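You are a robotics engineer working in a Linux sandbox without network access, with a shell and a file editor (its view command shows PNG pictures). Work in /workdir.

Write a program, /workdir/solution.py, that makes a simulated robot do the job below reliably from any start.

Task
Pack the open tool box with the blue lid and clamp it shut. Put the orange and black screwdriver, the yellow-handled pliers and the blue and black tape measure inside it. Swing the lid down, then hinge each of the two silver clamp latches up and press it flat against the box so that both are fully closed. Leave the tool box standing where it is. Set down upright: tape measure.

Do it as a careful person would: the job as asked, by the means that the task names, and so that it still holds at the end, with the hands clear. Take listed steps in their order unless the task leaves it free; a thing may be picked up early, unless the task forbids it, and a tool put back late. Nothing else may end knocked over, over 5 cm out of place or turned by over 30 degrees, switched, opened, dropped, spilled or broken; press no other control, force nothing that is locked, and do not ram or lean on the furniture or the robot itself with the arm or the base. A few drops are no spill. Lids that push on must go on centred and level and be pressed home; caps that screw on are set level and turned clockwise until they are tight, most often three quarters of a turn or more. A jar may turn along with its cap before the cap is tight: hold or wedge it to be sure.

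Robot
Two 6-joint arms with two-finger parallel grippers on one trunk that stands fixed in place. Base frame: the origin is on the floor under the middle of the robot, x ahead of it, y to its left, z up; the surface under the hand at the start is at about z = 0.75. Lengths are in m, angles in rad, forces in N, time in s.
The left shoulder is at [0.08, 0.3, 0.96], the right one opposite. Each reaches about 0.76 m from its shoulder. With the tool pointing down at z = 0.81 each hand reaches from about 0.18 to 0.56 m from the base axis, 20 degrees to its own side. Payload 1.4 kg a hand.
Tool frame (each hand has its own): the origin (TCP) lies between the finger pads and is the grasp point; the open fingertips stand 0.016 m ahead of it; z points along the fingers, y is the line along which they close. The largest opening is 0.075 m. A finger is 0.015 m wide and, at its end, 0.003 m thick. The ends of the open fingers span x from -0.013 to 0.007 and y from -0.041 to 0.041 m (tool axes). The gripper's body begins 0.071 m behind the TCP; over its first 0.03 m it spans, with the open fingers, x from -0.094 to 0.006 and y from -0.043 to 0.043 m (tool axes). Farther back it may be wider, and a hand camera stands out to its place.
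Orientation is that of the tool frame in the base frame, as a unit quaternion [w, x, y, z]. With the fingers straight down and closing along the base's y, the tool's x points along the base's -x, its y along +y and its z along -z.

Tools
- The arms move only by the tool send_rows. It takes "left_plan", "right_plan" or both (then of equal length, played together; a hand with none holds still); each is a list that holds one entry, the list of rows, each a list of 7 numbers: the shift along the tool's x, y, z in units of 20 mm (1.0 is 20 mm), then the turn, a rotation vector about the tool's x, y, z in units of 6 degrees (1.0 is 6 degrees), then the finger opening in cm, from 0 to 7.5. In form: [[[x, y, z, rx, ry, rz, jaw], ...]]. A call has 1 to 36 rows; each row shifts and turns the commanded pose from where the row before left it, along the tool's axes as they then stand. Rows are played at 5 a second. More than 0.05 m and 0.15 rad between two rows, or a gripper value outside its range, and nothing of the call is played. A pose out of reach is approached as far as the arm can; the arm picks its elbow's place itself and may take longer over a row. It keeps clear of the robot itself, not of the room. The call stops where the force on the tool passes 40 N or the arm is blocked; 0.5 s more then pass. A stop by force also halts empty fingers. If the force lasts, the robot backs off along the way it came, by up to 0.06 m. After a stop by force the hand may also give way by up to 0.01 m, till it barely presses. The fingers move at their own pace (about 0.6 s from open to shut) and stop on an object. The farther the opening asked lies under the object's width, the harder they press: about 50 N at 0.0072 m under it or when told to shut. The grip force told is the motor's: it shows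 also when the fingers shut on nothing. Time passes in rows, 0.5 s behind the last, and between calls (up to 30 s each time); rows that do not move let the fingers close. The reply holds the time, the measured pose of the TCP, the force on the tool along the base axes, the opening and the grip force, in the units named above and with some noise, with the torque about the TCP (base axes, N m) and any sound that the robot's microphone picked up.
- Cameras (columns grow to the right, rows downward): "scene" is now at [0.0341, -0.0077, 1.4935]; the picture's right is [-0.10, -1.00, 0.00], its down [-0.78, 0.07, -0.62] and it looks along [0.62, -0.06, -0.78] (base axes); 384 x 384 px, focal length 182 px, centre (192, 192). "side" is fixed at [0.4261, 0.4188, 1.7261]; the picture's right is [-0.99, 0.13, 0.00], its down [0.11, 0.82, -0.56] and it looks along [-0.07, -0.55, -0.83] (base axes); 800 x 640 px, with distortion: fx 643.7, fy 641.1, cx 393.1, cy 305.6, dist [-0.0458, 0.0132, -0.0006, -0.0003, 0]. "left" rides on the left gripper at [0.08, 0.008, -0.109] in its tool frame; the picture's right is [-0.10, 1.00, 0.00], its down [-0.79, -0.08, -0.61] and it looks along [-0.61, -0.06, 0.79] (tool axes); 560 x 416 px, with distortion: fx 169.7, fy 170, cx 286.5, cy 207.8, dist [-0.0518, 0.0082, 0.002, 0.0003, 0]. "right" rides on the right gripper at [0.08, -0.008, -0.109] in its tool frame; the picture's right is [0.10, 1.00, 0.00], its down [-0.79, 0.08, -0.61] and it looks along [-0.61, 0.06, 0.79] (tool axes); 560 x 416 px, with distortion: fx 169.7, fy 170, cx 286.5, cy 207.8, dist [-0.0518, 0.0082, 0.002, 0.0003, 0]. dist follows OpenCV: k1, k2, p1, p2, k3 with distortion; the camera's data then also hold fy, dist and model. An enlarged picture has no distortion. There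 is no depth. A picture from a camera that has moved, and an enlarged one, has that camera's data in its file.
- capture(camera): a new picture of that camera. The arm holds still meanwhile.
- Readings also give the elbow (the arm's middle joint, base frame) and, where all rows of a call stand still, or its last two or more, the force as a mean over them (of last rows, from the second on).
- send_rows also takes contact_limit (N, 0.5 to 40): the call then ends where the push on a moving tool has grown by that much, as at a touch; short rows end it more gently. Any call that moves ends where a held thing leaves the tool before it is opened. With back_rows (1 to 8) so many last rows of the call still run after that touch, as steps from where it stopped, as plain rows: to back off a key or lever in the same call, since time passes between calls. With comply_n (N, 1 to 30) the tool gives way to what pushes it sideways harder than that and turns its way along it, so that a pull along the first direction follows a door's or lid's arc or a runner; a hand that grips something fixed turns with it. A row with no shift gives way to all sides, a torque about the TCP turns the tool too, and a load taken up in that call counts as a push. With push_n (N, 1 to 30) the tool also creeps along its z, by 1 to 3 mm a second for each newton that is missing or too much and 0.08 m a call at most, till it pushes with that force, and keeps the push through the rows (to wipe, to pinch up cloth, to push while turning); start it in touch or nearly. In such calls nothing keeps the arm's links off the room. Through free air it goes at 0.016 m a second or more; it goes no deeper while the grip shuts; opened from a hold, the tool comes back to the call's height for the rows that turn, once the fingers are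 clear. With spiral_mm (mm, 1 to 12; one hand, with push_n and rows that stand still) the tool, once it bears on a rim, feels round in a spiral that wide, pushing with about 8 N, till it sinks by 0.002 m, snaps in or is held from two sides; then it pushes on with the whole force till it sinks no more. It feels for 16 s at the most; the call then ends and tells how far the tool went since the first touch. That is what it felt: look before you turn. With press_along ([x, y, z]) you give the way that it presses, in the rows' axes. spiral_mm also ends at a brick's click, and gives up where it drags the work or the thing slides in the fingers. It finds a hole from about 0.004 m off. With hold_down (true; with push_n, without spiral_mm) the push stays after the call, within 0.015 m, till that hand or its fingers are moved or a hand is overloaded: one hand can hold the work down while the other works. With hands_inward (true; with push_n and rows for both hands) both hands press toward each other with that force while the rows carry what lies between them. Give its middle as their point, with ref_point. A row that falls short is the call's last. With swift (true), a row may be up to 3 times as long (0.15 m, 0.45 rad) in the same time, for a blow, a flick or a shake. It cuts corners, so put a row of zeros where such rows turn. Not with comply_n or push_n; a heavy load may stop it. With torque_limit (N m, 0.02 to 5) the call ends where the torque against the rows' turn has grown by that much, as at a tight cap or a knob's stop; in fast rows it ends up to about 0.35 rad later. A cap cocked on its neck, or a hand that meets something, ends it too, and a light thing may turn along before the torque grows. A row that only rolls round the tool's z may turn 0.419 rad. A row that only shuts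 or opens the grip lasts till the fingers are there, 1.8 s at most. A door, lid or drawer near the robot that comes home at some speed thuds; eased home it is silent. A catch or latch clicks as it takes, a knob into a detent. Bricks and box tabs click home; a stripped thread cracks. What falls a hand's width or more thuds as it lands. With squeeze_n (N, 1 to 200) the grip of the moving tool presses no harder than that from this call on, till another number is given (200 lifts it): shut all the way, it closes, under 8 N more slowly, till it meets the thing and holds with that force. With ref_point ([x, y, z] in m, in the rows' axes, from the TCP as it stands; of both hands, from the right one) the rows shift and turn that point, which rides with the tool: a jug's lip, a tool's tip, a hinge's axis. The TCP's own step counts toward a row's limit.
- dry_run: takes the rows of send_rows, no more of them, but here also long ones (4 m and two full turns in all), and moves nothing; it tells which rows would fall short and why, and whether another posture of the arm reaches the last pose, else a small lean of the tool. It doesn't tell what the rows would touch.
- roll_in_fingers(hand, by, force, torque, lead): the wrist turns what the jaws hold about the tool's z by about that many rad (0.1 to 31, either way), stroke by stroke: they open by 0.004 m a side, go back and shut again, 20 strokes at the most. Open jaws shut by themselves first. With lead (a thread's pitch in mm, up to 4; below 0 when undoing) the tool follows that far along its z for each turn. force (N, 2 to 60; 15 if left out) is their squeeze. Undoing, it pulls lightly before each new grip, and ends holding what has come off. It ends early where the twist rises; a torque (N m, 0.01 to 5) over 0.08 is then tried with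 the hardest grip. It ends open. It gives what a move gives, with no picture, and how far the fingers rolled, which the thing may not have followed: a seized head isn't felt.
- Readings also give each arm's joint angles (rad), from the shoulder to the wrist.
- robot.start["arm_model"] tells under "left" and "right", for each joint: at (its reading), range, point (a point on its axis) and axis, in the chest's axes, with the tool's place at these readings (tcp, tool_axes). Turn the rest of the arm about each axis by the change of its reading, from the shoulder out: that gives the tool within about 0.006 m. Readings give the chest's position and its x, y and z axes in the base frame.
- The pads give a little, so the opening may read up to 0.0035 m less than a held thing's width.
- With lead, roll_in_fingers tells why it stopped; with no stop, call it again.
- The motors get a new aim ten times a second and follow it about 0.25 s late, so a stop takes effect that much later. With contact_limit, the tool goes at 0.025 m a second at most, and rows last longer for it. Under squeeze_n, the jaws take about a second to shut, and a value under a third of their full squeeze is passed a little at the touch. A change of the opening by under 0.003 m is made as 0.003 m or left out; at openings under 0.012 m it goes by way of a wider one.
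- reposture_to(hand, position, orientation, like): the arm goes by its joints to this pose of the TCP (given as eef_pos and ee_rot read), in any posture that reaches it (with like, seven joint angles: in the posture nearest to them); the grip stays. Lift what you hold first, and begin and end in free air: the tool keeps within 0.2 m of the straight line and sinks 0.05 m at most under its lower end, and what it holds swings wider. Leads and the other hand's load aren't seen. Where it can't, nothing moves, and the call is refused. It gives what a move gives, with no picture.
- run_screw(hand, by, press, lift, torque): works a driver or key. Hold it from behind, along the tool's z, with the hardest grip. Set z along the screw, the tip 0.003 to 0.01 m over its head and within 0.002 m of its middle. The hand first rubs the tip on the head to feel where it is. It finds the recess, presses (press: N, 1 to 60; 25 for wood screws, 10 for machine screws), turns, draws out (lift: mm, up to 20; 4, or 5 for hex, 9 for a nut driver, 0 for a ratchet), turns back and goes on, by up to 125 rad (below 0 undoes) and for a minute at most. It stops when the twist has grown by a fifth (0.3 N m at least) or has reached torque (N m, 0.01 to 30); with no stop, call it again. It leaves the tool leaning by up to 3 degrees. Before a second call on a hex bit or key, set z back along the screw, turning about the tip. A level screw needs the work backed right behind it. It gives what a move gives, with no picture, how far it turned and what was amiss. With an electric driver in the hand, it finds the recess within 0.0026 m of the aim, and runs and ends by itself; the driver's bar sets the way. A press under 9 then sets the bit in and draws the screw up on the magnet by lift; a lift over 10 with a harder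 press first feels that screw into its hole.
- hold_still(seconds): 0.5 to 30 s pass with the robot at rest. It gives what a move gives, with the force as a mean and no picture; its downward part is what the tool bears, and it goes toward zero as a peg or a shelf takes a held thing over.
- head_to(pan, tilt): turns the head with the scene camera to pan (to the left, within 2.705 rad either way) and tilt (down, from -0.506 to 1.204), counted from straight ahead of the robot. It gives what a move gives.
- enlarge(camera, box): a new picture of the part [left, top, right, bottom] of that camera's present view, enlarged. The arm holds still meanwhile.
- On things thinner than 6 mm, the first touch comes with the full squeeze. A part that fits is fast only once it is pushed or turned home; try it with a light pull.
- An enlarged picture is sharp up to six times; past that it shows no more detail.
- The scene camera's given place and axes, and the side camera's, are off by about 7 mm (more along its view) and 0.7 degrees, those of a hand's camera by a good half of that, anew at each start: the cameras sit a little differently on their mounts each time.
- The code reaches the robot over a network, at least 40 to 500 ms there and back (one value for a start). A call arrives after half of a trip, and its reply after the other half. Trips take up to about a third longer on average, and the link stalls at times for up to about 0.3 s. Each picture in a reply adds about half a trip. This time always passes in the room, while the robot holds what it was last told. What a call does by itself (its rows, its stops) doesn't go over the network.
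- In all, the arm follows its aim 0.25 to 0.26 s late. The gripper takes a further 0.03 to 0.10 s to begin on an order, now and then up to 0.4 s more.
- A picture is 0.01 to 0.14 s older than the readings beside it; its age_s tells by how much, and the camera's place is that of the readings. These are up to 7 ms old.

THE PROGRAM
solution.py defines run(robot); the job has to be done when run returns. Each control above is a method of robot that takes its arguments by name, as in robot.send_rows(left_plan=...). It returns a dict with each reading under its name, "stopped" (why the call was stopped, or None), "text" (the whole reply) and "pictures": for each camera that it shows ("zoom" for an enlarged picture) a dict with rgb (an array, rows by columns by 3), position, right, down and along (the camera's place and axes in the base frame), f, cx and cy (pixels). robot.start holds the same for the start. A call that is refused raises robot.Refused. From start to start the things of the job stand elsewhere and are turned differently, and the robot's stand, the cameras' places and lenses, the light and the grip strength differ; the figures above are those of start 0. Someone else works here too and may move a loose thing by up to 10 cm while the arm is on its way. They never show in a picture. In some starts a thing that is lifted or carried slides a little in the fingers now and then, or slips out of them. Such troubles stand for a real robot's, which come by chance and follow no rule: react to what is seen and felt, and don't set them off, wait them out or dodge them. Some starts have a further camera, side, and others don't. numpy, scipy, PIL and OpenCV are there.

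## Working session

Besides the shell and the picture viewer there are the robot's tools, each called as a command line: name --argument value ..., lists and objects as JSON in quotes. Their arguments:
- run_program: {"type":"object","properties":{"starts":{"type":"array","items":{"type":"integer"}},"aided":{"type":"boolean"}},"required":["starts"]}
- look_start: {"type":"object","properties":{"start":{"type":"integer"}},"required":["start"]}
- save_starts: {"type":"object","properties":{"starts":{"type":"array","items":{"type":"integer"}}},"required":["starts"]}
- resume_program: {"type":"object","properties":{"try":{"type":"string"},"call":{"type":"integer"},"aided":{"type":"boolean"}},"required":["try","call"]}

Start 0 reads:
clock: 0.0
left_eef_pos: [0.3989, 0.3009, 0.8855]
left_ee_rot: [0.004, 0.0, 1.0, -0.003]
left_ft_force: [0.1, 0.4, -1.0]
left_moment: [-0.01, 0.04, 0.0]
left_opening: 0.075
left_grasp_force: 0.1
left_joint angles: [-0.005, 0.464, 0.0, 1.625, 1.042, 1.566, -0.005]
left_elbow: [0.1982, 0.3009, 1.196]
right_eef_pos: [0.3966, -0.3028, 0.8845]
right_ee_rot: [-0.002, -0.001, 1.0, -0.004]
right_ft_force: [-1.0, -0.1, 0.2]
right_moment: [-0.01, 0.02, 0.0]
right_opening: 0.075
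right_grasp_force: 0.0
right_joint angles: [-0.003, 0.468, 0.0, 1.628, 1.049, 1.578, -0.005]
right_elbow: [0.199, -0.3009, 1.196]
chest position: [0.0001, -0.0001, 0.96]
chest axes: [[1.0, 0.0, 0.0], [0.0, 1.0, 0.0], [0.0, 0.0, 1.0]]
head pan, tilt: [-0.096, 0.902]
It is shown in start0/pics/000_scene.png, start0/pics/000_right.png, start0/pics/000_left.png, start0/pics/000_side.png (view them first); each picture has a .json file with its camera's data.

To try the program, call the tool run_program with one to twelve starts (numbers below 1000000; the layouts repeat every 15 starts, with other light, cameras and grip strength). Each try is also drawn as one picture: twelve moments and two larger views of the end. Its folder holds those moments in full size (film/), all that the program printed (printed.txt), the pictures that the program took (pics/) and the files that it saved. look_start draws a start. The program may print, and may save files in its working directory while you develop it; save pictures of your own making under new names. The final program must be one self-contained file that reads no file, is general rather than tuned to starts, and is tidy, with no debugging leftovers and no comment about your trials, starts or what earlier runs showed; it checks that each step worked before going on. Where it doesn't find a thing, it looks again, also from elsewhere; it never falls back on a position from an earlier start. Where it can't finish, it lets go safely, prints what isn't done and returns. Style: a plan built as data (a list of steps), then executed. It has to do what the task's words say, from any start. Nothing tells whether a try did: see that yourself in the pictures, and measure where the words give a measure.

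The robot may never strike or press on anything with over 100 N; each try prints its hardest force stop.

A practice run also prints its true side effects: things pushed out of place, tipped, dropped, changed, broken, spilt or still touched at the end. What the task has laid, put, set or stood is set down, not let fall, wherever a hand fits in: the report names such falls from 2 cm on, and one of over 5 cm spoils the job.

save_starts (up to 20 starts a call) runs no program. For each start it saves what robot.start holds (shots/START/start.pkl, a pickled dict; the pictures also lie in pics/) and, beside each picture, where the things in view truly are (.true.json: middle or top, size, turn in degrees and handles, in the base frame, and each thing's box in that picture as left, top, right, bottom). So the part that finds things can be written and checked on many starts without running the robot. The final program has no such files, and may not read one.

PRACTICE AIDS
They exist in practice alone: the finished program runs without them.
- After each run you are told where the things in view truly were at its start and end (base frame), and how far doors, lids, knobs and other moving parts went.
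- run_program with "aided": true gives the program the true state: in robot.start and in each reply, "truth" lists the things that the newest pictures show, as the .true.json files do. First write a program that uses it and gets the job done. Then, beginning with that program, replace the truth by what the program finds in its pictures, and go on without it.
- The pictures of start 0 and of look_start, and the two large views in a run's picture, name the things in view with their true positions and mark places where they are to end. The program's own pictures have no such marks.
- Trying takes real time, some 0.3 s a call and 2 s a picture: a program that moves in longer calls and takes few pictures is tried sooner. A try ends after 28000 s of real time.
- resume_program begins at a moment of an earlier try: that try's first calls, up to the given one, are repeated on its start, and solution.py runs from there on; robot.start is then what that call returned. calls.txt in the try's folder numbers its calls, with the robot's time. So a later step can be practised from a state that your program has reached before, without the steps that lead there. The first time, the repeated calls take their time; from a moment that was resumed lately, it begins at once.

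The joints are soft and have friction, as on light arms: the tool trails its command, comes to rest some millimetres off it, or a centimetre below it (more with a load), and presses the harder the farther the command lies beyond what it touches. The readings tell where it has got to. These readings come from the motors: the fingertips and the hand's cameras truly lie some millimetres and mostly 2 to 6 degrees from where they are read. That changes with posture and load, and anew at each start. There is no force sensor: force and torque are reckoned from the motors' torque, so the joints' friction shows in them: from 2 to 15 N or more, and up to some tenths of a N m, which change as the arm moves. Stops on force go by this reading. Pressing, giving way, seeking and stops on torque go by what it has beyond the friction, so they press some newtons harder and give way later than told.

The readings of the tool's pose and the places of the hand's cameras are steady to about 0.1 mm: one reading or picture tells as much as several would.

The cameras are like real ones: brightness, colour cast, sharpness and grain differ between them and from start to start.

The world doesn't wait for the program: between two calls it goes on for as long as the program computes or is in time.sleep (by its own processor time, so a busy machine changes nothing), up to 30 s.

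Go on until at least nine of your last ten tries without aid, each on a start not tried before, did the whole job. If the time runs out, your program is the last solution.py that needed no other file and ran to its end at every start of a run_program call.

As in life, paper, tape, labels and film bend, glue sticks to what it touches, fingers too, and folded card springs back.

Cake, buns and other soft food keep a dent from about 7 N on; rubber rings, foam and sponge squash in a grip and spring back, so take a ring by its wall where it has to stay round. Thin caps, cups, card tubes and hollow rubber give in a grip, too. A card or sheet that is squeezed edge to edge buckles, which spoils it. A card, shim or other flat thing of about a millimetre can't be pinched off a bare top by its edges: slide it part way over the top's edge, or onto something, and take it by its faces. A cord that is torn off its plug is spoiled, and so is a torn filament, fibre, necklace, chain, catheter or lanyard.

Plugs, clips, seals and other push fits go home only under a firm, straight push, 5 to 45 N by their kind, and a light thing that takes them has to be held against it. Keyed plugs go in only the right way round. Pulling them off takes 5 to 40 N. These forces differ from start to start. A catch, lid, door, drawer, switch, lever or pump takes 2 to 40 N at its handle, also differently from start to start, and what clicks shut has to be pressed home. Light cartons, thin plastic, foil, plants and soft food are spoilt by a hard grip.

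```bash
cd /workdir; ls -laR . | head -60; for f in start0/pics/*.json; do echo $f; cat $f; echo; done; nproc; free -g; python3 -V; pip list 2>/dev/null
```

```text
.:
total 16
drwxr-xr-x  4 agent agent 4096 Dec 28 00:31 .
drwxr-xr-x 22 root  root  4096 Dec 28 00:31 ..
drwxr-xr-x  2 agent agent 4096 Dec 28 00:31 pics
drwxr-xr-x  3 agent agent 4096 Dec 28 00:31 start0

./pics:
total 8
drwxr-xr-x 2 agent agent 4096 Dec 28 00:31 .
drwxr-xr-x 4 agent agent 4096 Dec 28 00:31 ..

./start0:
total 12
drwxr-xr-x 3 agent agent 4096 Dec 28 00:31 .
drwxr-xr-x 4 agent agent 4096 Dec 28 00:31 ..
drwxr-xr-x 2 agent agent 4096 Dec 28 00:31 pics

./start0/pics:
total 1432
drwxr-xr-x 2 agent agent   4096 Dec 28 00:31 .
drwxr-xr-x 3 agent agent   4096 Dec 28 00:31 ..
-rw-r--r-- 1 agent agent    276 Jan  1  1970 000_left.json
-rw-r--r-- 1 agent agent 230313 Jan  1  1970 000_left.png
-rw-r--r-- 1 agent agent    277 Jan  1  1970 000_right.json
-rw-r--r-- 1 agent agent 331888 Jan  1  1970 000_right.png
-rw-r--r-- 1 agent agent    200 Jan  1  1970 000_scene.json
-rw-r--r-- 1 agent agent 246001 Jan  1  1970 000_scene.png
-rw-r--r-- 1 agent agent    277 Jan  1  1970 000_side.json
-rw-r--r-- 1 agent agent 618947 Jan  1  1970 000_side.png
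start0/pics/000_left.json
{"position": [0.3192, 0.309, 0.9952], "right": [0.0971, 0.9952, -0.0059], "down": [0.7818, -0.0726, 0.6193], "along": [0.6159, -0.0648, -0.7851], "f": 169.7, "cx": 286.5, "cy": 207.8, "fy": 170.0, "dist": [-0.0518, 0.0082, 0.002, 0.0003, 0], "model": "radial", "age_s": 0.041}
start0/pics/000_right.json
{"position": [0.3168, -0.3103, 0.9932], "right": [-0.0984, 0.9951, -0.0067], "down": [0.7891, 0.0821, 0.6088], "along": [0.6063, 0.0546, -0.7934], "f": 169.7, "cx": 286.5, "cy": 207.8, "fy": 170.0, "dist": [-0.0518, 0.0082, 0.002, 0.0003, 0], "model": "radial", "age_s": 0.042}
start0/pics/000_scene.json
{"position": [0.0341, -0.0077, 1.4935], "right": [-0.0954, -0.9954, 0.0], "down": [-0.7808, 0.0749, -0.6203], "along": [0.6175, -0.0592, -0.7844], "f": 181.9, "cx": 192.0, "cy": 192.0, "age_s": 0.039}
start0/pics/000_side.json
{"position": [0.4261, 0.4188, 1.7261], "right": [-0.9916, 0.1292, 0.0], "down": [0.1073, 0.8233, -0.5573], "along": [-0.072, -0.5526, -0.8303], "f": 643.7, "cx": 393.1, "cy": 305.6, "fy": 641.1, "dist": [-0.0458, 0.0132, -0.0006, -0.0003, 0], "model": "radial", "age_s": 0.052}
2
               total        used        free      shared  buff/cache   available
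Mem:               3           0           3           0           0           3
Swap:              0           0           0
Python 3.13.15
```

View /workdir/start0/pics/000_scene.png

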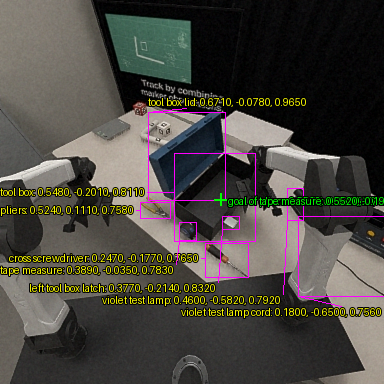

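View /workdir/start0/pics/000_side.png

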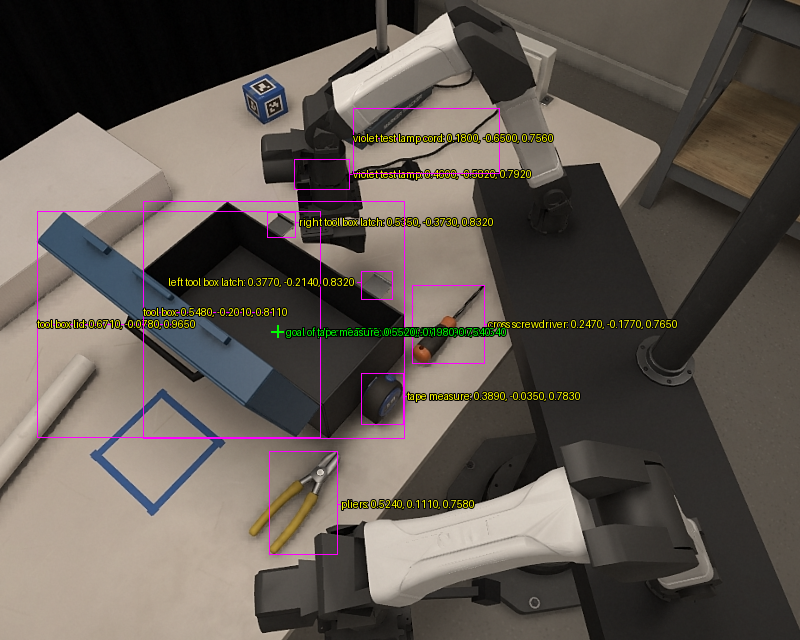

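View /workdir/start0/pics/000_left.png

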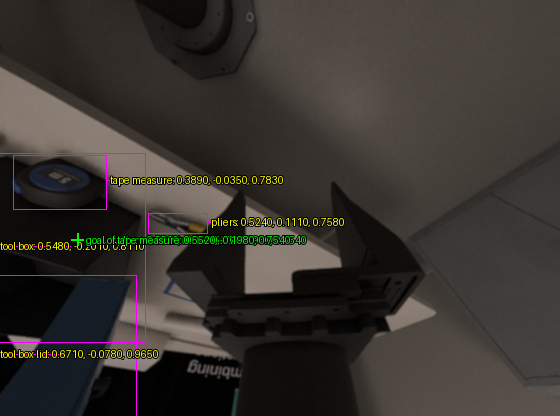

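View /workdir/start0/pics/000_right.png

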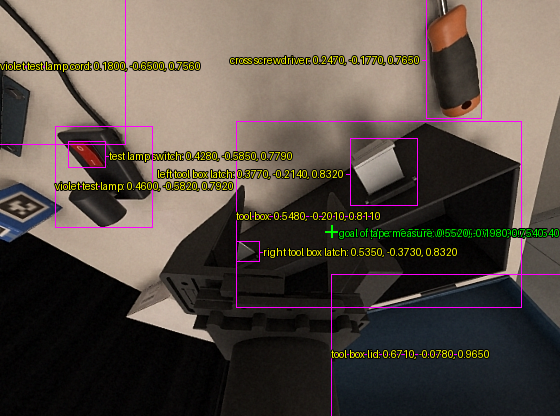

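save_starts --starts '[0,1,2,3,4,5,6,7,8,9,10,11,12,13,14]'

```text
shots/0: start.pkl, pics/000_scene.true.json, pics/000_right.true.json, pics/000_left.true.json, pics/000_side.true.json
shots/1: start.pkl, pics/000_scene.true.json, pics/000_right.true.json, pics/000_left.true.json, pics/000_side.true.json
shots/2: start.pkl, pics/000_scene.true.json, pics/000_right.true.json, pics/000_left.true.json, pics/000_side.true.json
shots/3: start.pkl, pics/000_scene.true.json, pics/000_right.true.json, pics/000_left.true.json, pics/000_side.true.json
shots/4: start.pkl, pics/000_scene.true.json, pics/000_right.true.json, pics/000_left.true.json, pics/000_side.true.json
shots/5: start.pkl, pics/000_scene.true.json, pics/000_right.true.json, pics/000_left.true.json, pics/000_side.true.json
shots/6: start.pkl, pics/000_scene.true.json, pics/000_right.true.json, pics/000_left.true.json, pics/000_side.true.json
shots/7: start.pkl, pics/000_scene.true.json, pics/000_right.true.json, pics/000_left.true.json, pics/000_side.true.json
shots/8: start.pkl, pics/000_scene.true.json, pics/000_right.true.json, pics/000_left.true.json, pics/000_side.true.json
shots/9: start.pkl, pics/000_scene.true.json, pics/000_right.true.json, pics/000_left.true.json, pics/000_side.true.json
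shots/10: start.pkl, pics/000_scene.true.json, pics/000_right.true.json, pics/000_left.true.json, pics/000_side.true.json
shots/11: start.pkl, pics/000_scene.true.json, pics/000_right.true.json, pics/000_left.true.json, pics/000_side.true.json
shots/12: start.pkl, pics/000_scene.true.json, pics/000_right.true.json, pics/000_left.true.json, pics/000_side.true.json
shots/13: start.pkl, pics/000_scene.true.json, pics/000_right.true.json, pics/000_left.true.json, pics/000_side.true.json
shots/14: start.pkl, pics/000_scene.true.json, pics/000_right.true.json, pics/000_left.true.json, pics/000_side.true.json
```

```bash
cd /workdir; ls -R shots/0; for f in shots/0/pics/*.true.json; do echo $f; cat $f; echo; done; python3 -c "
import pickle
d=pickle.load(open('shots/0/start.pkl','rb'))
for k,v in d.items():
    if k=='pictures':
        for c,p in v.items(): print(c,{a:(b if a!='rgb' else b.shape) for a,b in p.items()})
    else: print(k,':',v)
"; python3 -c "import numpy,scipy,cv2,PIL;print(numpy.__version__,scipy.__version__,cv2.__version__,PIL.__version__)"
```

```text
shots/0:
pics
start.pkl

shots/0/pics:
000_left.json
000_left.png
000_left.true.json
000_right.json
000_right.png
000_right.true.json
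000_scene.json
000_scene.png
000_scene.true.json
000_side.json
000_side.png
000_side.true.json
shots/0/pics/000_left.true.json
{"time_s": 0.0, "things": [{"name": "cross screwdriver", "centre": [0.247, -0.177, 0.765], "size": [0.204, 0.034, 0.031], "yaw": -135.0, "tilt": 0, "foot_top_z": [0.75, 0.781], "handles": [[0.287, -0.137, 0.765]]}, {"name": "tool box", "top": [0.552, -0.198, 0.754], "size": [0.376, 0.18], "yaw": -45.0}, {"name": "pliers", "centre": [0.524, 0.111, 0.758], "size": [0.173, 0.04, 0.016], "yaw": -135.0, "tilt": 1, "foot_top_z": [0.748, 0.767], "handles": [[0.558, 0.134, 0.757]], "box": [148, 213, 207, 233]}, {"name": "tape measure", "centre": [0.389, -0.035, 0.783], "size": [0.072, 0.032, 0.067], "yaw": -135.0, "tilt": 1, "foot_top_z": [0.75, 0.817], "box": [13, 155, 106, 209]}, {"name": "tool box lid", "centre": [0.671, -0.078, 0.965], "handles": [[0.666, -0.083, 1.076]], "moves": "turns", "axis": [-0.71, 0.71, 0.0], "pivot": [0.624, -0.126, 0.874], "now": 105.0, "shut_open": [0.0, 105.0], "box": [-13, 275, 136, 432]}, {"name": "left tool box latch", "centre": [0.377, -0.214, 0.832], "handles": [[0.364, -0.227, 0.824]], "moves": "turns", "axis": [0.71, -0.71, 0.0], "pivot": [0.398, -0.193, 0.841], "now": 90.0, "shut_open": [0.0, 90.0]}, {"name": "right tool box latch", "centre": [0.535, -0.373, 0.832], "handles": [[0.522, -0.386, 0.824]], "moves": "turns", "axis": [0.71, -0.71, 0.0], "pivot": [0.556, -0.351, 0.841], "now": 90.0, "shut_open": [0.0, 90.0]}, {"name": "tool box", "centre": [0.548, -0.201, 0.811], "size": [0.4, 0.209, 0.123], "yaw": -45.0, "tilt": 0, "foot_top_z": [0.75, 0.873], "box": [-4, 153, 145, 342]}, {"name": "test lamp switch", "centre": [0.428, -0.585, 0.779], "handles": [[0.441, -0.584, 0.779]], "moves": "turns", "axis": [-0.12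, 0.99, 0.0], "pivot": [0.428, -0.585, 0.778], "now": 7.0, "shut_open": [-7.0, 7.0]}, {"name": "violet test lamp", "centre": [0.46, -0.582, 0.792], "size": [0.072, 0.122, 0.083], "yaw": 97.0, "tilt": 0, "foot_top_z": [0.75, 0.833]}, {"name": "violet test lamp cord", "centre": [0.18, -0.65, 0.756], "corners": [[0.409, -0.549, 0.76], [0.409, -0.549, 0.76], [-0.007, -0.771, 0.774], [-0.007, -0.771, 0.781]], "top_z": 0.795}]}
shots/0/pics/000_right.true.json
{"time_s": 0.0, "things": [{"name": "cross screwdriver", "centre": [0.247, -0.177, 0.765], "size": [0.204, 0.034, 0.031], "yaw": -135.0, "tilt": 0, "foot_top_z": [0.75, 0.781], "handles": [[0.287, -0.137, 0.765]], "box": [426, -3, 481, 118]}, {"name": "tool box", "top": [0.552, -0.198, 0.754], "size": [0.376, 0.18], "yaw": -45.0}, {"name": "pliers", "centre": [0.524, 0.111, 0.758], "size": [0.173, 0.04, 0.016], "yaw": -135.0, "tilt": 1, "foot_top_z": [0.748, 0.767], "handles": [[0.558, 0.134, 0.757]]}, {"name": "tape measure", "centre": [0.389, -0.035, 0.783], "size": [0.072, 0.032, 0.067], "yaw": -135.0, "tilt": 1, "foot_top_z": [0.75, 0.817]}, {"name": "tool box lid", "centre": [0.671, -0.078, 0.965], "handles": [[0.666, -0.083, 1.076]], "moves": "turns", "axis": [-0.71, 0.71, 0.0], "pivot": [0.624, -0.126, 0.874], "now": 105.0, "shut_open": [0.0, 105.0], "box": [331, 274, 587, 432]}, {"name": "left tool box latch", "centre": [0.377, -0.214, 0.832], "handles": [[0.364, -0.227, 0.824]], "moves": "turns", "axis": [0.71, -0.71, 0.0], "pivot": [0.398, -0.193, 0.841], "now": 90.0, "shut_open": [0.0, 90.0], "box": [350, 138, 417, 205]}, {"name": "right tool box latch", "centre": [0.535, -0.373, 0.832], "handles": [[0.522, -0.386, 0.824]], "moves": "turns", "axis": [0.71, -0.71, 0.0], "pivot": [0.556, -0.351, 0.841], "now": 90.0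, "shut_open": [0.0, 90.0], "box": [236, 241, 259, 261]}, {"name": "tool box", "centre": [0.548, -0.201, 0.811], "size": [0.4, 0.209, 0.123], "yaw": -45.0, "tilt": 0, "foot_top_z": [0.75, 0.873], "box": [236, 121, 521, 307]}, {"name": "test lamp switch", "centre": [0.428, -0.585, 0.779], "handles": [[0.441, -0.584, 0.779]], "moves": "turns", "axis": [-0.12, 0.99, 0.0], "pivot": [0.428, -0.585, 0.778], "now": 7.0, "shut_open": [-7.0, 7.0], "box": [68, 141, 105, 167]}, {"name": "violet test lamp", "centre": [0.46, -0.582, 0.792], "size": [0.072, 0.122, 0.083], "yaw": 97.0, "tilt": 0, "foot_top_z": [0.75, 0.833], "box": [55, 126, 152, 227]}, {"name": "violet test lamp cord", "centre": [0.18, -0.65, 0.756], "corners": [[0.409, -0.549, 0.76], [0.409, -0.549, 0.76], [-0.007, -0.771, 0.774], [-0.007, -0.771, 0.781]], "top_z": 0.795, "box": [-10, -10, 125, 144]}]}
shots/0/pics/000_scene.true.json
{"time_s": 0.0, "things": [{"name": "cross screwdriver", "centre": [0.247, -0.177, 0.765], "size": [0.204, 0.034, 0.031], "yaw": -135.0, "tilt": 0, "foot_top_z": [0.75, 0.781], "handles": [[0.287, -0.137, 0.765]], "box": [205, 243, 248, 277]}, {"name": "tool box", "top": [0.552, -0.198, 0.754], "size": [0.376, 0.18], "yaw": -45.0}, {"name": "pliers", "centre": [0.524, 0.111, 0.758], "size": [0.173, 0.04, 0.016], "yaw": -135.0, "tilt": 1, "foot_top_z": [0.748, 0.767], "handles": [[0.558, 0.134, 0.757]], "box": [140, 202, 170, 218]}, {"name": "tape measure", "centre": [0.389, -0.035, 0.783], "size": [0.072, 0.032, 0.067], "yaw": -135.0, "tilt": 1, "foot_top_z": [0.75, 0.817], "box": [179, 222, 196, 240]}, {"name": "tool box lid", "centre": [0.671, -0.078, 0.965], "handles": [[0.666, -0.083, 1.076]], "moves": "turns", "axis": [-0.71, 0.71, 0.0], "pivot": [0.624, -0.126, 0.874], "now": 105.0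, "shut_open": [0.0, 105.0], "box": [148, 112, 225, 200]}, {"name": "left tool box latch", "centre": [0.377, -0.214, 0.832], "handles": [[0.364, -0.227, 0.824]], "moves": "turns", "axis": [0.71, -0.71, 0.0], "pivot": [0.398, -0.193, 0.841], "now": 90.0, "shut_open": [0.0, 90.0], "box": [222, 216, 239, 229]}, {"name": "right tool box latch", "centre": [0.535, -0.373, 0.832], "handles": [[0.522, -0.386, 0.824]], "moves": "turns", "axis": [0.71, -0.71, 0.0], "pivot": [0.556, -0.351, 0.841], "now": 90.0, "shut_open": [0.0, 90.0]}, {"name": "tool box", "centre": [0.548, -0.201, 0.811], "size": [0.4, 0.209, 0.123], "yaw": -45.0, "tilt": 0, "foot_top_z": [0.75, 0.873], "box": [174, 153, 255, 241]}, {"name": "test lamp switch", "centre": [0.428, -0.585, 0.779], "handles": [[0.441, -0.584, 0.779]], "moves": "turns", "axis": [-0.12, 0.99, 0.0], "pivot": [0.428, -0.585, 0.778], "now": 7.0, "shut_open": [-7.0, 7.0]}, {"name": "violet test lamp", "centre": [0.46, -0.582, 0.792], "size": [0.072, 0.122, 0.083], "yaw": 97.0, "tilt": 0, "foot_top_z": [0.75, 0.833], "box": [287, 188, 303, 220]}, {"name": "violet test lamp cord", "centre": [0.18, -0.65, 0.756], "corners": [[0.409, -0.549, 0.76], [0.409, -0.549, 0.76], [-0.007, -0.771, 0.774], [-0.007, -0.771, 0.781]], "top_z": 0.795, "box": [298, 216, 384, 296]}]}
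shots/0/pics/000_side.true.json
{"time_s": 0.0, "things": [{"name": "cross screwdriver", "centre": [0.247, -0.177, 0.765], "size": [0.204, 0.034, 0.031], "yaw": -135.0, "tilt": 0, "foot_top_z": [0.75, 0.781], "handles": [[0.287, -0.137, 0.765]], "box": [412, 285, 484, 363]}, {"name": "tool box", "top": [0.552, -0.198, 0.754], "size": [0.376, 0.18], "yaw": -45.0}, {"name": "pliers", "centre": [0.524, 0.111, 0.758], "size": [0.173, 0.04, 0.016], "yaw": -135.0, "tilt": 1, "foot_top_z": [0.748, 0.767], "handles": [[0.558, 0.134, 0.757]], "box": [269, 451, 337, 554]}, {"name": "tape measure", "centre": [0.389, -0.035, 0.783], "size": [0.072, 0.032, 0.067], "yaw": -135.0, "tilt": 1, "foot_top_z": [0.75, 0.817], "box": [361, 373, 403, 424]}, {"name": "tool box lid", "centre": [0.671, -0.078, 0.965], "handles": [[0.666, -0.083, 1.076]], "moves": "turns", "axis": [-0.71, 0.71, 0.0], "pivot": [0.624, -0.126, 0.874], "now": 105.0, "shut_open": [0.0, 105.0], "box": [37, 211, 320, 437]}, {"name": "left tool box latch", "centre": [0.377, -0.214, 0.832], "handles": [[0.364, -0.227, 0.824]], "moves": "turns", "axis": [0.71, -0.71, 0.0], "pivot": [0.398, -0.193, 0.841], "now": 90.0, "shut_open": [0.0, 90.0], "box": [361, 271, 392, 299]}, {"name": "right tool box latch", "centre": [0.535, -0.373, 0.832], "handles": [[0.522, -0.386, 0.824]], "moves": "turns", "axis": [0.71, -0.71, 0.0], "pivot": [0.556, -0.351, 0.841], "now": 90.0, "shut_open": [0.0, 90.0], "box": [267, 212, 295, 237]}, {"name": "tool box", "centre": [0.548, -0.201, 0.811], "size": [0.4, 0.209, 0.123], "yaw": -45.0, "tilt": 0, "foot_top_z": [0.75, 0.873], "box": [143, 201, 404, 438]}, {"name": "test lamp switch", "centre": [0.428, -0.585, 0.779], "handles": [[0.441, -0.584, 0.779]], "moves": "turns", "axis": [-0.12, 0.99,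 0.0], "pivot": [0.428, -0.585, 0.778], "now": 7.0, "shut_open": [-7.0, 7.0]}, {"name": "violet test lamp", "centre": [0.46, -0.582, 0.792], "size": [0.072, 0.122, 0.083], "yaw": 97.0, "tilt": 0, "foot_top_z": [0.75, 0.833], "box": [294, 159, 349, 189]}, {"name": "violet test lamp cord", "centre": [0.18, -0.65, 0.756], "corners": [[0.409, -0.549, 0.76], [0.409, -0.549, 0.76], [-0.007, -0.771, 0.774], [-0.007, -0.771, 0.781]], "top_z": 0.795, "box": [353, 108, 499, 173]}]}
stopped : None
text : clock: 0.0
left_eef_pos: [0.3989, 0.3009, 0.8855]
left_ee_rot: [0.004, 0.0, 1.0, -0.003]
left_ft_force: [0.1, 0.4, -1.0]
left_moment: [-0.01, 0.04, 0.0]
left_opening: 0.075
left_grasp_force: 0.1
left_joint angles: [-0.005, 0.464, 0.0, 1.625, 1.042, 1.566, -0.005]
left_elbow: [0.1982, 0.3009, 1.196]
right_eef_pos: [0.3966, -0.3028, 0.8845]
right_ee_rot: [-0.002, -0.001, 1.0, -0.004]
right_ft_force: [-1.0, -0.1, 0.2]
right_moment: [-0.01, 0.02, 0.0]
right_opening: 0.075
right_grasp_force: 0.0
right_joint angles: [-0.003, 0.468, 0.0, 1.628, 1.049, 1.578, -0.005]
right_elbow: [0.199, -0.3009, 1.196]
chest position: [0.0001, -0.0001, 0.96]
chest axes: [[1.0, 0.0, 0.0], [0.0, 1.0, 0.0], [0.0, 0.0, 1.0]]
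head pan, tilt: [-0.096, 0.902]
clock : 0.0
left_eef_pos : [0.3989, 0.3009, 0.8855]
left_ee_rot : [0.004, 0.0, 1.0, -0.003]
left_ft_force : [0.1, 0.4, -1.0]
left_moment : [-0.01, 0.04, 0.0]
left_opening : 0.075
left_grasp_force : 0.1
left_joint angles : [-0.005, 0.464, 0.0, 1.625, 1.042, 1.566, -0.005]
left_elbow : [0.1982, 0.3009, 1.196]
right_eef_pos : [0.3966, -0.3028, 0.8845]
right_ee_rot : [-0.002, -0.001, 1.0, -0.004]
right_ft_force : [-1.0, -0.1, 0.2]
right_moment : [-0.01, 0.02, 0.0]
right_opening : 0.075
right_grasp_force : 0.0
right_joint angles : [-0.003, 0.468, 0.0, 1.628, 1.049, 1.578, -0.005]
right_elbow : [0.199, -0.3009, 1.196]
chest position : [0.0001, -0.0001, 0.96]
chest axes : [[1.0, 0.0, 0.0], [0.0, 1.0, 0.0], [0.0, 0.0, 1.0]]
head pan, tilt : [-0.096, 0.902]
scene {'position': array([ 0.0341, -0.0077,  1.4935]), 'right': array([-0.0954, -0.9954,  0.    ]), 'down': array([-0.7808,  0.0749, -0.6203]), 'along': array([ 0.6175, -0.0592, -0.7844]), 'f': 181.9, 'cx': 192.0, 'cy': 192.0, 'age_s': 0.039, 'rgb': (384, 384, 3)}
right {'position': array([ 0.3168, -0.3103,  0.9932]), 'right': array([-0.0984,  0.9951, -0.0067]), 'down': array([0.7891, 0.0821, 0.6088]), 'along': array([ 0.6063,  0.0546, -0.7934]), 'f': 169.7, 'cx': 286.5, 'cy': 207.8, 'fy': 170.0, 'dist': array([-0.0518,  0.0082,  0.002 ,  0.0003,  0.    ]), 'model': 'radial', 'age_s': 0.042, 'rgb': (416, 560, 3)}
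left {'position': array([0.3192, 0.309 , 0.9952]), 'right': array([ 0.0971,  0.9952, -0.0059]), 'down': array([ 0.7818, -0.0726,  0.6193]), 'along': array([ 0.6159, -0.0648, -0.7851]), 'f': 169.7, 'cx': 286.5, 'cy': 207.8, 'fy': 170.0, 'dist': array([-0.0518,  0.0082,  0.002 ,  0.0003,  0.    ]), 'model': 'radial', 'age_s': 0.041, 'rgb': (416, 560, 3)}
side {'position': array([0.4261, 0.4188, 1.7261]), 'right': array([-0.9916,  0.1292,  0.    ]), 'down': array([ 0.1073,  0.8233, -0.5573]), 'along': array([-0.072 , -0.5526, -0.8303]), 'f': 643.7, 'cx': 393.1, 'cy': 305.6, 'fy': 641.1, 'dist': array([-0.0458,  0.0132, -0.0006, -0.0003,  0.    ]), 'model': 'radial', 'age_s': 0.052, 'rgb': (640, 800, 3)}
arm_model : {'left': {'at': [-0.00506, 0.46513, 0.0, 1.6256, 1.04161, 1.56486, -0.00471], 'range': [[-2.58309, 3.01942], [-1.53589, 2.05949], [0.0, 0.0], [0.03491, 3.05433], [-1.53589, 1.53589], [0.03491, 3.10669], [-2.05949, 2.05949]], 'point': [[0.06, 0.3, -0.0409], [0.08, 0.3001, 0.0], [0.08, 0.3001, 0.0], [0.1984, 0.3007, 0.236], [0.4408, 0.3019, 0.1663], [0.481, 0.3021, 0.0927], [0.4418, 0.3017, 0.057]], 'axis': [[0.0, 0.0, -1.0], [-0.005, 1.0, 0.0], [0.0, 0.0, 0.0], [-0.005, 1.0, 0.0], [-0.005, 1.0, 0.0], [0.9999, 0.005, 0.0091], [-0.0092, 0.0059, 0.9999]], 'slides': [False, False, False, False, False, False, False], 'tcp': [0.399, 0.3009, -0.0744], 'tool_axes': [[-1.0, -0.0003, -0.0092], [-0.0002, 1.0, -0.0059], [0.0092, -0.0059, -0.9999]]}, 'right': {'at': [-0.00436, 0.4681, 0.0, 1.62822, 1.04824, 1.57725, -0.00524], 'range': [[-2.58309, 3.01942], [-1.53589, 2.05949], [0.0, 0.0], [0.03491, 3.05433], [-1.53589, 1.53589], [0.03491, 3.10669], [-2.05949, 2.05949]], 'point': [[0.06, -0.3, -0.0409], [0.08, -0.3001, 0.0], [0.08, -0.3001, 0.0], [0.1991, -0.3006, 0.2356], [0.4411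, -0.3016, 0.1646], [0.4804, -0.3018, 0.0905], [0.4408, -0.3019, 0.0553]], 'axis': [[0.0, 0.0, 1.0], [0.0043, 1.0, 0.0], [0.0, 0.0, 0.0], [0.0043, 1.0, 0.0], [0.0043, 1.0, 0.0], [-1.0, 0.0043, 0.0028], [-0.0028, -0.0064, -1.0]], 'slides': [False, False, False, False, False, False, False], 'tcp': [0.3965, -0.3028, -0.0755], 'tool_axes': [[-1.0, -0.0009, 0.0028], [-0.0009, 1.0, -0.0064], [-0.0028, -0.0064, -1.0]]}}
2.3.5 1.16.1 4.12.0 12.3.0
```

```bash
cd /workdir; cat > show_truth.py <<'E'
import json,pickle,sys
for s in map(int,sys.argv[1:]):
    d=pickle.load(open(f'shots/{s}/start.pkl','rb'))
    t=json.load(open(f'shots/{s}/pics/000_scene.true.json'))
    print('==',s,list(d['pictures']),d['left_eef_pos'],d['right_eef_pos'],d['head pan, tilt'],d['chest position'])
    for th in t['things']:
        n=th['name']
        if 'top' in th: print('   floor',th['top'],th['size'],th['yaw']);continue
        if 'moves' in th:
            if 'tool box' in n: print('  ',n,'piv',th['pivot'],'h',th['handles'],'now',th['now'],th['shut_open'])
            continue
        print('  ',n,th['centre'],th.get('size'),th.get('yaw'),th.get('tilt'),th.get('foot_top_z'),th.get('handles',''))
E
python3 show_truth.py 0 1 2 3 4 5 6 7 8 9 10 11 12 13 14
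```

```text
== 0 ['scene', 'right', 'left', 'side'] [0.3989, 0.3009, 0.8855] [0.3966, -0.3028, 0.8845] [-0.096, 0.902] [0.0001, -0.0001, 0.96]
   cross screwdriver [0.247, -0.177, 0.765] [0.204, 0.034, 0.031] -135.0 0 [0.75, 0.781] [[0.287, -0.137, 0.765]]
   floor [0.552, -0.198, 0.754] [0.376, 0.18] -45.0
   pliers [0.524, 0.111, 0.758] [0.173, 0.04, 0.016] -135.0 1 [0.748, 0.767] [[0.558, 0.134, 0.757]]
   tape measure [0.389, -0.035, 0.783] [0.072, 0.032, 0.067] -135.0 1 [0.75, 0.817] 
   tool box lid piv [0.624, -0.126, 0.874] h [[0.666, -0.083, 1.076]] now 105.0 [0.0, 105.0]
   left tool box latch piv [0.398, -0.193, 0.841] h [[0.364, -0.227, 0.824]] now 90.0 [0.0, 90.0]
   right tool box latch piv [0.556, -0.351, 0.841] h [[0.522, -0.386, 0.824]] now 90.0 [0.0, 90.0]
   tool box [0.548, -0.201, 0.811] [0.4, 0.209, 0.123] -45.0 0 [0.75, 0.873] 
   violet test lamp [0.46, -0.582, 0.792] [0.072, 0.122, 0.083] 97.0 0 [0.75, 0.833] 
   violet test lamp cord [0.18, -0.65, 0.756] None None None None 
== 1 ['scene', 'right', 'left', 'side'] [0.3995, 0.301, 0.8847] [0.3972, -0.3006, 0.8846] [0.056, 0.972] [-0.0, -0.0002, 0.9599]
   cross screwdriver [0.283, -0.071, 0.765] [0.204, 0.034, 0.031] -135.0 0 [0.75, 0.781] [[0.323, -0.031, 0.765]]
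   floor [0.587, -0.092, 0.754] [0.376, 0.18] -45.0
   pliers [0.56, 0.217, 0.758] [0.173, 0.04, 0.016] -135.0 1 [0.748, 0.767] [[0.594, 0.24, 0.757]]
   tape measure [0.424, 0.071, 0.783] [0.072, 0.032, 0.067] -135.0 1 [0.75, 0.817] 
   tool box lid piv [0.659, -0.02, 0.874] h [[0.702, 0.023, 1.076]] now 105.0 [0.0, 105.0]
   left tool box latch piv [0.433, -0.087, 0.841] h [[0.399, -0.121, 0.824]] now 90.0 [0.0, 90.0]
   right tool box latch piv [0.592, -0.245, 0.841] h [[0.558, -0.279, 0.824]] now 90.0 [0.0, 90.0]
   violet test lamp [0.495, -0.475, 0.792] [0.072, 0.122, 0.083] 97.0 0 [0.75, 0.833] 
   tool box [0.584, -0.095, 0.811] [0.4, 0.209, 0.123] -45.0 0 [0.75, 0.873] 
   violet test lamp cord [0.216, -0.544, 0.756] None None None None 
== 2 ['scene', 'right', 'left', 'side'] [0.3947, 0.2998, 0.8893] [0.3971, -0.2975, 0.883] [0.033, 0.92] [-0.0001, 0.0002, 0.96]
   cross screwdriver [0.283, -0.071, 0.765] [0.204, 0.034, 0.031] -135.0 0 [0.75, 0.781] [[0.323, -0.031, 0.765]]
   floor [0.587, -0.092, 0.754] [0.376, 0.18] -45.0
   pliers [0.56, 0.217, 0.758] [0.173, 0.04, 0.016] -135.0 1 [0.748, 0.767] [[0.594, 0.24, 0.757]]
   tape measure [0.424, 0.071, 0.783] [0.072, 0.032, 0.067] -135.0 1 [0.75, 0.817] 
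   tool box lid piv [0.659, -0.02, 0.874] h [[0.702, 0.023, 1.076]] now 105.0 [0.0, 105.0]
   left tool box latch piv [0.433, -0.087, 0.841] h [[0.399, -0.121, 0.824]] now 90.0 [0.0, 90.0]
   right tool box latch piv [0.592, -0.245, 0.841] h [[0.558, -0.279, 0.824]] now 90.0 [0.0, 90.0]
   violet test lamp [0.495, -0.475, 0.792] [0.072, 0.122, 0.083] 97.0 0 [0.75, 0.833] 
   tool box [0.584, -0.095, 0.811] [0.4, 0.209, 0.123] -45.0 0 [0.75, 0.873] 
   violet test lamp cord [0.216, -0.544, 0.756] None None None None 
== 3 ['scene', 'right', 'left', 'side'] [0.3979, 0.2976, 0.8855] [0.3965, -0.3028, 0.8843] [-0.112, 0.906] [0.0002, -0.0001, 0.9601]
   cross screwdriver [0.318, -0.035, 0.765] [0.204, 0.034, 0.031] -135.0 0 [0.75, 0.781] [[0.358, 0.005, 0.765]]
   floor [0.622, -0.057, 0.754] [0.376, 0.18] -45.0
   pliers [0.595, 0.252, 0.758] [0.173, 0.04, 0.016] -135.0 1 [0.748, 0.767] [[0.629, 0.275, 0.757]]
   tape measure [0.459, 0.107, 0.783] [0.072, 0.032, 0.067] -135.0 1 [0.75, 0.817] 
   tool box lid piv [0.694, 0.016, 0.874] h [[0.737, 0.058, 1.076]] now 105.0 [0.0, 105.0]
   left tool box latch piv [0.469, -0.052, 0.841] h [[0.435, -0.086, 0.824]] now 90.0 [0.0, 90.0]
   right tool box latch piv [0.627, -0.21, 0.841] h [[0.593, -0.244, 0.824]] now 90.0 [0.0, 90.0]
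   violet test lamp [0.531, -0.44, 0.792] [0.072, 0.122, 0.083] 97.0 0 [0.75, 0.833] 
   violet test lamp cord [0.251, -0.509, 0.756] None None None None 
   tool box [0.619, -0.06, 0.811] [0.4, 0.209, 0.123] -45.0 0 [0.75, 0.873] 
   blue marker box [0.633, -0.661, 0.784] [0.068, 0.068, 0.068] -147.0 0 [0.75, 0.818] 
== 4 ['scene', 'right', 'left', 'side'] [0.398, 0.2992, 0.8859] [0.3974, -0.3005, 0.8849] [0.01, 0.984] [-0.0, 0.0001, 0.96]
   cross screwdriver [0.283, -0.071, 0.765] [0.204, 0.034, 0.031] -135.0 0 [0.75, 0.781] [[0.323, -0.031, 0.765]]
   floor [0.587, -0.092, 0.754] [0.376, 0.18] -45.0
   pliers [0.56, 0.217, 0.758] [0.173, 0.04, 0.016] -135.0 1 [0.748, 0.767] [[0.594, 0.24, 0.757]]
   tape measure [0.424, 0.071, 0.783] [0.072, 0.032, 0.067] -135.0 1 [0.75, 0.817] 
   tool box lid piv [0.659, -0.02, 0.874] h [[0.702, 0.023, 1.076]] now 105.0 [0.0, 105.0]
   left tool box latch piv [0.433, -0.087, 0.841] h [[0.399, -0.121, 0.824]] now 90.0 [0.0, 90.0]
   right tool box latch piv [0.592, -0.245, 0.841] h [[0.558, -0.279, 0.824]] now 90.0 [0.0, 90.0]
   violet test lamp [0.495, -0.475, 0.792] [0.072, 0.122, 0.083] 97.0 0 [0.75, 0.833] 
   tool box [0.584, -0.095, 0.811] [0.4, 0.209, 0.123] -45.0 0 [0.75, 0.873] 
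   violet test lamp cord [0.216, -0.544, 0.756] None None None None 
== 5 ['scene', 'right', 'left', 'side'] [0.3936, 0.2992, 0.8914] [0.395, -0.3007, 0.885] [-0.031, 0.885] [-0.0001, -0.0002, 0.9599]
   cross screwdriver [0.318, -0.106, 0.765] [0.204, 0.034, 0.031] -135.0 0 [0.75, 0.781] [[0.358, -0.066, 0.765]]
   floor [0.622, -0.127, 0.754] [0.376, 0.18] -45.0
   pliers [0.595, 0.182, 0.758] [0.173, 0.04, 0.016] -135.0 1 [0.748, 0.767] [[0.629, 0.205, 0.757]]
   tape measure [0.459, 0.036, 0.783] [0.072, 0.032, 0.067] -135.0 1 [0.75, 0.817] 
   tool box lid piv [0.694, -0.055, 0.874] h [[0.737, -0.012, 1.076]] now 105.0 [0.0, 105.0]
   left tool box latch piv [0.469, -0.122, 0.841] h [[0.435, -0.156, 0.824]] now 90.0 [0.0, 90.0]
   right tool box latch piv [0.627, -0.281, 0.841] h [[0.593, -0.315, 0.824]] now 90.0 [0.0, 90.0]
   violet test lamp [0.531, -0.511, 0.792] [0.072, 0.122, 0.083] 97.0 0 [0.75, 0.833] 
   tool box [0.619, -0.13, 0.811] [0.4, 0.209, 0.123] -45.0 0 [0.75, 0.873] 
   violet test lamp cord [0.251, -0.58, 0.756] None None None None 
== 6 ['scene', 'right', 'left', 'side'] [0.3988, 0.3016, 0.8862] [0.3992, -0.3031, 0.8845] [-0.016, 0.99] [-0.0001, 0.0001, 0.96]
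   cross screwdriver [0.212, -0.141, 0.765] [0.204, 0.034, 0.031] -135.0 0 [0.75, 0.781] [[0.252, -0.101, 0.765]]
   floor [0.516, -0.163, 0.754] [0.376, 0.18] -45.0
   pliers [0.489, 0.146, 0.758] [0.173, 0.04, 0.016] -135.0 1 [0.748, 0.767] [[0.523, 0.169, 0.757]]
   tape measure [0.353, 0.001, 0.783] [0.072, 0.032, 0.067] -135.0 1 [0.75, 0.817] 
   tool box lid piv [0.588, -0.091, 0.874] h [[0.631, -0.048, 1.076]] now 105.0 [0.0, 105.0]
   left tool box latch piv [0.363, -0.158, 0.841] h [[0.329, -0.192, 0.824]] now 90.0 [0.0, 90.0]
   right tool box latch piv [0.521, -0.316, 0.841] h [[0.487, -0.35, 0.824]] now 90.0 [0.0, 90.0]
   tool box [0.513, -0.166, 0.811] [0.4, 0.209, 0.123] -45.0 0 [0.75, 0.873] 
   violet test lamp [0.425, -0.546, 0.792] [0.072, 0.122, 0.083] 97.0 0 [0.75, 0.833] 
   violet test lamp cord [0.145, -0.615, 0.756] None None None None 
== 7 ['scene', 'right', 'left', 'side'] [0.3974, 0.2976, 0.8851] [0.3969, -0.2967, 0.8846] [-0.033, 0.956] [-0.0, 0.0, 0.96]
   cross screwdriver [0.283, -0.071, 0.765] [0.204, 0.034, 0.031] -135.0 0 [0.75, 0.781] [[0.323, -0.031, 0.765]]
   floor [0.587, -0.092, 0.754] [0.376, 0.18] -45.0
   pliers [0.56, 0.217, 0.758] [0.173, 0.04, 0.016] -135.0 1 [0.748, 0.767] [[0.594, 0.24, 0.757]]
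   tape measure [0.424, 0.071, 0.783] [0.072, 0.032, 0.067] -135.0 1 [0.75, 0.817] 
   tool box lid piv [0.659, -0.02, 0.874] h [[0.702, 0.023, 1.076]] now 105.0 [0.0, 105.0]
   left tool box latch piv [0.433, -0.087, 0.841] h [[0.399, -0.121, 0.824]] now 90.0 [0.0, 90.0]
   right tool box latch piv [0.592, -0.245, 0.841] h [[0.558, -0.279, 0.824]] now 90.0 [0.0, 90.0]
   violet test lamp [0.495, -0.475, 0.792] [0.072, 0.122, 0.083] 97.0 0 [0.75, 0.833] 
   tool box [0.584, -0.095, 0.811] [0.4, 0.209, 0.123] -45.0 0 [0.75, 0.873] 
   violet test lamp cord [0.216, -0.544, 0.756] None None None None 
== 8 ['scene', 'right', 'left', 'side'] [0.3983, 0.2992, 0.8851] [0.3982, -0.3005, 0.8841] [-0.023, 0.976] [-0.0, -0.0002, 0.9598]
   cross screwdriver [0.283, -0.071, 0.765] [0.204, 0.034, 0.031] -135.0 0 [0.75, 0.781] [[0.323, -0.031, 0.765]]
   floor [0.587, -0.092, 0.754] [0.376, 0.18] -45.0
   pliers [0.56, 0.217, 0.758] [0.173, 0.04, 0.016] -135.0 1 [0.748, 0.767] [[0.594, 0.24, 0.757]]
   tape measure [0.424, 0.071, 0.783] [0.072, 0.032, 0.067] -135.0 1 [0.75, 0.817] 
   tool box lid piv [0.659, -0.02, 0.874] h [[0.702, 0.023, 1.076]] now 105.0 [0.0, 105.0]
   left tool box latch piv [0.433, -0.087, 0.841] h [[0.399, -0.121, 0.824]] now 90.0 [0.0, 90.0]
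   right tool box latch piv [0.592, -0.245, 0.841] h [[0.558, -0.279, 0.824]] now 90.0 [0.0, 90.0]
   violet test lamp [0.495, -0.475, 0.792] [0.072, 0.122, 0.083] 97.0 0 [0.75, 0.833] 
   tool box [0.584, -0.095, 0.811] [0.4, 0.209, 0.123] -45.0 0 [0.75, 0.873] 
   violet test lamp cord [0.216, -0.544, 0.756] None None None None 
== 9 ['scene', 'right', 'left', 'side'] [0.3967, 0.3012, 0.8862] [0.3969, -0.3008, 0.8854] [-0.066, 0.892] [0.0001, -0.0, 0.9599]
   cross screwdriver [0.283, -0.071, 0.765] [0.204, 0.034, 0.031] -135.0 0 [0.75, 0.781] [[0.323, -0.031, 0.765]]
   floor [0.587, -0.092, 0.754] [0.376, 0.18] -45.0
   pliers [0.56, 0.217, 0.758] [0.173, 0.04, 0.016] -135.0 1 [0.748, 0.767] [[0.594, 0.24, 0.757]]
   tape measure [0.424, 0.071, 0.783] [0.072, 0.032, 0.067] -135.0 1 [0.75, 0.817] 
   tool box lid piv [0.659, -0.02, 0.874] h [[0.702, 0.023, 1.076]] now 105.0 [0.0, 105.0]
   left tool box latch piv [0.433, -0.087, 0.841] h [[0.399, -0.121, 0.824]] now 90.0 [0.0, 90.0]
   right tool box latch piv [0.592, -0.245, 0.841] h [[0.558, -0.279, 0.824]] now 90.0 [0.0, 90.0]
   violet test lamp [0.495, -0.475, 0.792] [0.072, 0.122, 0.083] 97.0 0 [0.75, 0.833] 
   tool box [0.584, -0.095, 0.811] [0.4, 0.209, 0.123] -45.0 0 [0.75, 0.873] 
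   violet test lamp cord [0.216, -0.544, 0.756] None None None None 
== 10 ['scene', 'right', 'left', 'side'] [0.3994, 0.2979, 0.8859] [0.3982, -0.3018, 0.8843] [-0.112, 0.953] [-0.0001, -0.0001, 0.96]
   cross screwdriver [0.283, -0.071, 0.765] [0.204, 0.034, 0.031] -135.0 0 [0.75, 0.781] [[0.323, -0.031, 0.765]]
   floor [0.587, -0.092, 0.754] [0.376, 0.18] -45.0
   pliers [0.56, 0.217, 0.758] [0.173, 0.04, 0.016] -135.0 1 [0.748, 0.767] [[0.594, 0.24, 0.757]]
   tape measure [0.424, 0.071, 0.783] [0.072, 0.032, 0.067] -135.0 1 [0.75, 0.817] 
   tool box lid piv [0.659, -0.02, 0.874] h [[0.702, 0.023, 1.076]] now 105.0 [0.0, 105.0]
   left tool box latch piv [0.433, -0.087, 0.841] h [[0.399, -0.121, 0.824]] now 90.0 [0.0, 90.0]
   right tool box latch piv [0.592, -0.245, 0.841] h [[0.558, -0.279, 0.824]] now 90.0 [0.0, 90.0]
   violet test lamp [0.495, -0.475, 0.792] [0.072, 0.122, 0.083] 97.0 0 [0.75, 0.833] 
   tool box [0.584, -0.095, 0.811] [0.4, 0.209, 0.123] -45.0 0 [0.75, 0.873] 
   violet test lamp cord [0.216, -0.544, 0.756] None None None None 
== 11 ['scene', 'right', 'left', 'side'] [0.3965, 0.3004, 0.885] [0.3987, -0.3003, 0.8845] [-0.112, 1.009] [0.0001, 0.0001, 0.96]
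   cross screwdriver [0.283, -0.071, 0.765] [0.204, 0.034, 0.031] -135.0 0 [0.75, 0.781] [[0.323, -0.031, 0.765]]
   floor [0.587, -0.092, 0.754] [0.376, 0.18] -45.0
   pliers [0.56, 0.217, 0.758] [0.173, 0.04, 0.016] -135.0 1 [0.748, 0.767] [[0.594, 0.24, 0.757]]
   tape measure [0.424, 0.071, 0.783] [0.072, 0.032, 0.067] -135.0 1 [0.75, 0.817] 
   tool box lid piv [0.659, -0.02, 0.874] h [[0.702, 0.023, 1.076]] now 105.0 [0.0, 105.0]
   left tool box latch piv [0.433, -0.087, 0.841] h [[0.399, -0.121, 0.824]] now 90.0 [0.0, 90.0]
   right tool box latch piv [0.592, -0.245, 0.841] h [[0.558, -0.279, 0.824]] now 90.0 [0.0, 90.0]
   violet test lamp [0.495, -0.475, 0.792] [0.072, 0.122, 0.083] 97.0 0 [0.75, 0.833] 
   tool box [0.584, -0.095, 0.811] [0.4, 0.209, 0.123] -45.0 0 [0.75, 0.873] 
   violet test lamp cord [0.216, -0.544, 0.756] None None None None 
== 12 ['scene', 'right', 'left', 'side'] [0.3974, 0.2997, 0.8859] [0.3966, -0.3005, 0.8854] [0.105, 0.953] [0.0001, -0.0, 0.9599]
   cross screwdriver [0.318, -0.035, 0.765] [0.204, 0.034, 0.031] -135.0 0 [0.75, 0.781] [[0.358, 0.005, 0.765]]
   floor [0.622, -0.057, 0.754] [0.376, 0.18] -45.0
   pliers [0.595, 0.252, 0.758] [0.173, 0.04, 0.016] -135.0 1 [0.748, 0.767] [[0.629, 0.275, 0.757]]
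   tape measure [0.459, 0.107, 0.783] [0.072, 0.032, 0.067] -135.0 1 [0.75, 0.817] 
   tool box lid piv [0.694, 0.016, 0.874] h [[0.737, 0.058, 1.076]] now 105.0 [0.0, 105.0]
   left tool box latch piv [0.469, -0.052, 0.841] h [[0.435, -0.086, 0.824]] now 90.0 [0.0, 90.0]
   right tool box latch piv [0.627, -0.21, 0.841] h [[0.593, -0.244, 0.824]] now 90.0 [0.0, 90.0]
   violet test lamp [0.531, -0.44, 0.792] [0.072, 0.122, 0.083] 97.0 0 [0.75, 0.833] 
   violet test lamp cord [0.251, -0.509, 0.756] None None None None 
   tool box [0.619, -0.06, 0.811] [0.4, 0.209, 0.123] -45.0 0 [0.75, 0.873] 
   blue marker box [0.633, -0.661, 0.784] [0.068, 0.068, 0.068] -147.0 0 [0.75, 0.818] 
== 13 ['scene', 'right', 'left', 'side'] [0.3985, 0.2991, 0.8864] [0.3976, -0.2999, 0.8852] [-0.066, 1.004] [-0.0001, 0.0, 0.9599]
   cross screwdriver [0.283, -0.071, 0.765] [0.204, 0.034, 0.031] -135.0 0 [0.75, 0.781] [[0.323, -0.031, 0.765]]
   floor [0.587, -0.092, 0.754] [0.376, 0.18] -45.0
   pliers [0.56, 0.217, 0.758] [0.173, 0.04, 0.016] -135.0 1 [0.748, 0.767] [[0.594, 0.24, 0.757]]
   tape measure [0.424, 0.071, 0.783] [0.072, 0.032, 0.067] -135.0 1 [0.75, 0.817] 
   tool box lid piv [0.659, -0.02, 0.874] h [[0.702, 0.023, 1.076]] now 105.0 [0.0, 105.0]
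   left tool box latch piv [0.433, -0.087, 0.841] h [[0.399, -0.121, 0.824]] now 90.0 [0.0, 90.0]
   right tool box latch piv [0.592, -0.245, 0.841] h [[0.558, -0.279, 0.824]] now 90.0 [0.0, 90.0]
   violet test lamp [0.495, -0.475, 0.792] [0.072, 0.122, 0.083] 97.0 0 [0.75, 0.833] 
   tool box [0.584, -0.095, 0.811] [0.4, 0.209, 0.123] -45.0 0 [0.75, 0.873] 
   violet test lamp cord [0.216, -0.544, 0.756] None None None None 
== 14 ['scene', 'right', 'left', 'side'] [0.3983, 0.2994, 0.8872] [0.3983, -0.3002, 0.8858] [-0.065, 0.885] [-0.0002, 0.0002, 0.96]
   cross screwdriver [0.318, -0.035, 0.765] [0.204, 0.034, 0.031] -135.0 0 [0.75, 0.781] [[0.358, 0.005, 0.765]]
   floor [0.622, -0.057, 0.754] [0.376, 0.18] -45.0
   pliers [0.595, 0.252, 0.758] [0.173, 0.04, 0.016] -135.0 1 [0.748, 0.767] [[0.629, 0.275, 0.757]]
   tape measure [0.459, 0.107, 0.783] [0.072, 0.032, 0.067] -135.0 1 [0.75, 0.817] 
   tool box lid piv [0.694, 0.016, 0.874] h [[0.737, 0.058, 1.076]] now 105.0 [0.0, 105.0]
   left tool box latch piv [0.469, -0.052, 0.841] h [[0.435, -0.086, 0.824]] now 90.0 [0.0, 90.0]
   right tool box latch piv [0.627, -0.21, 0.841] h [[0.593, -0.244, 0.824]] now 90.0 [0.0, 90.0]
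   violet test lamp [0.531, -0.44, 0.792] [0.072, 0.122, 0.083] 97.0 0 [0.75, 0.833] 
   violet test lamp cord [0.251, -0.509, 0.756] None None None None 
   tool box [0.619, -0.06, 0.811] [0.4, 0.209, 0.123] -45.0 0 [0.75, 0.873] 
   blue marker box [0.633, -0.661, 0.784] [0.068, 0.068, 0.068] -147.0 0 [0.75, 0.818] 
```

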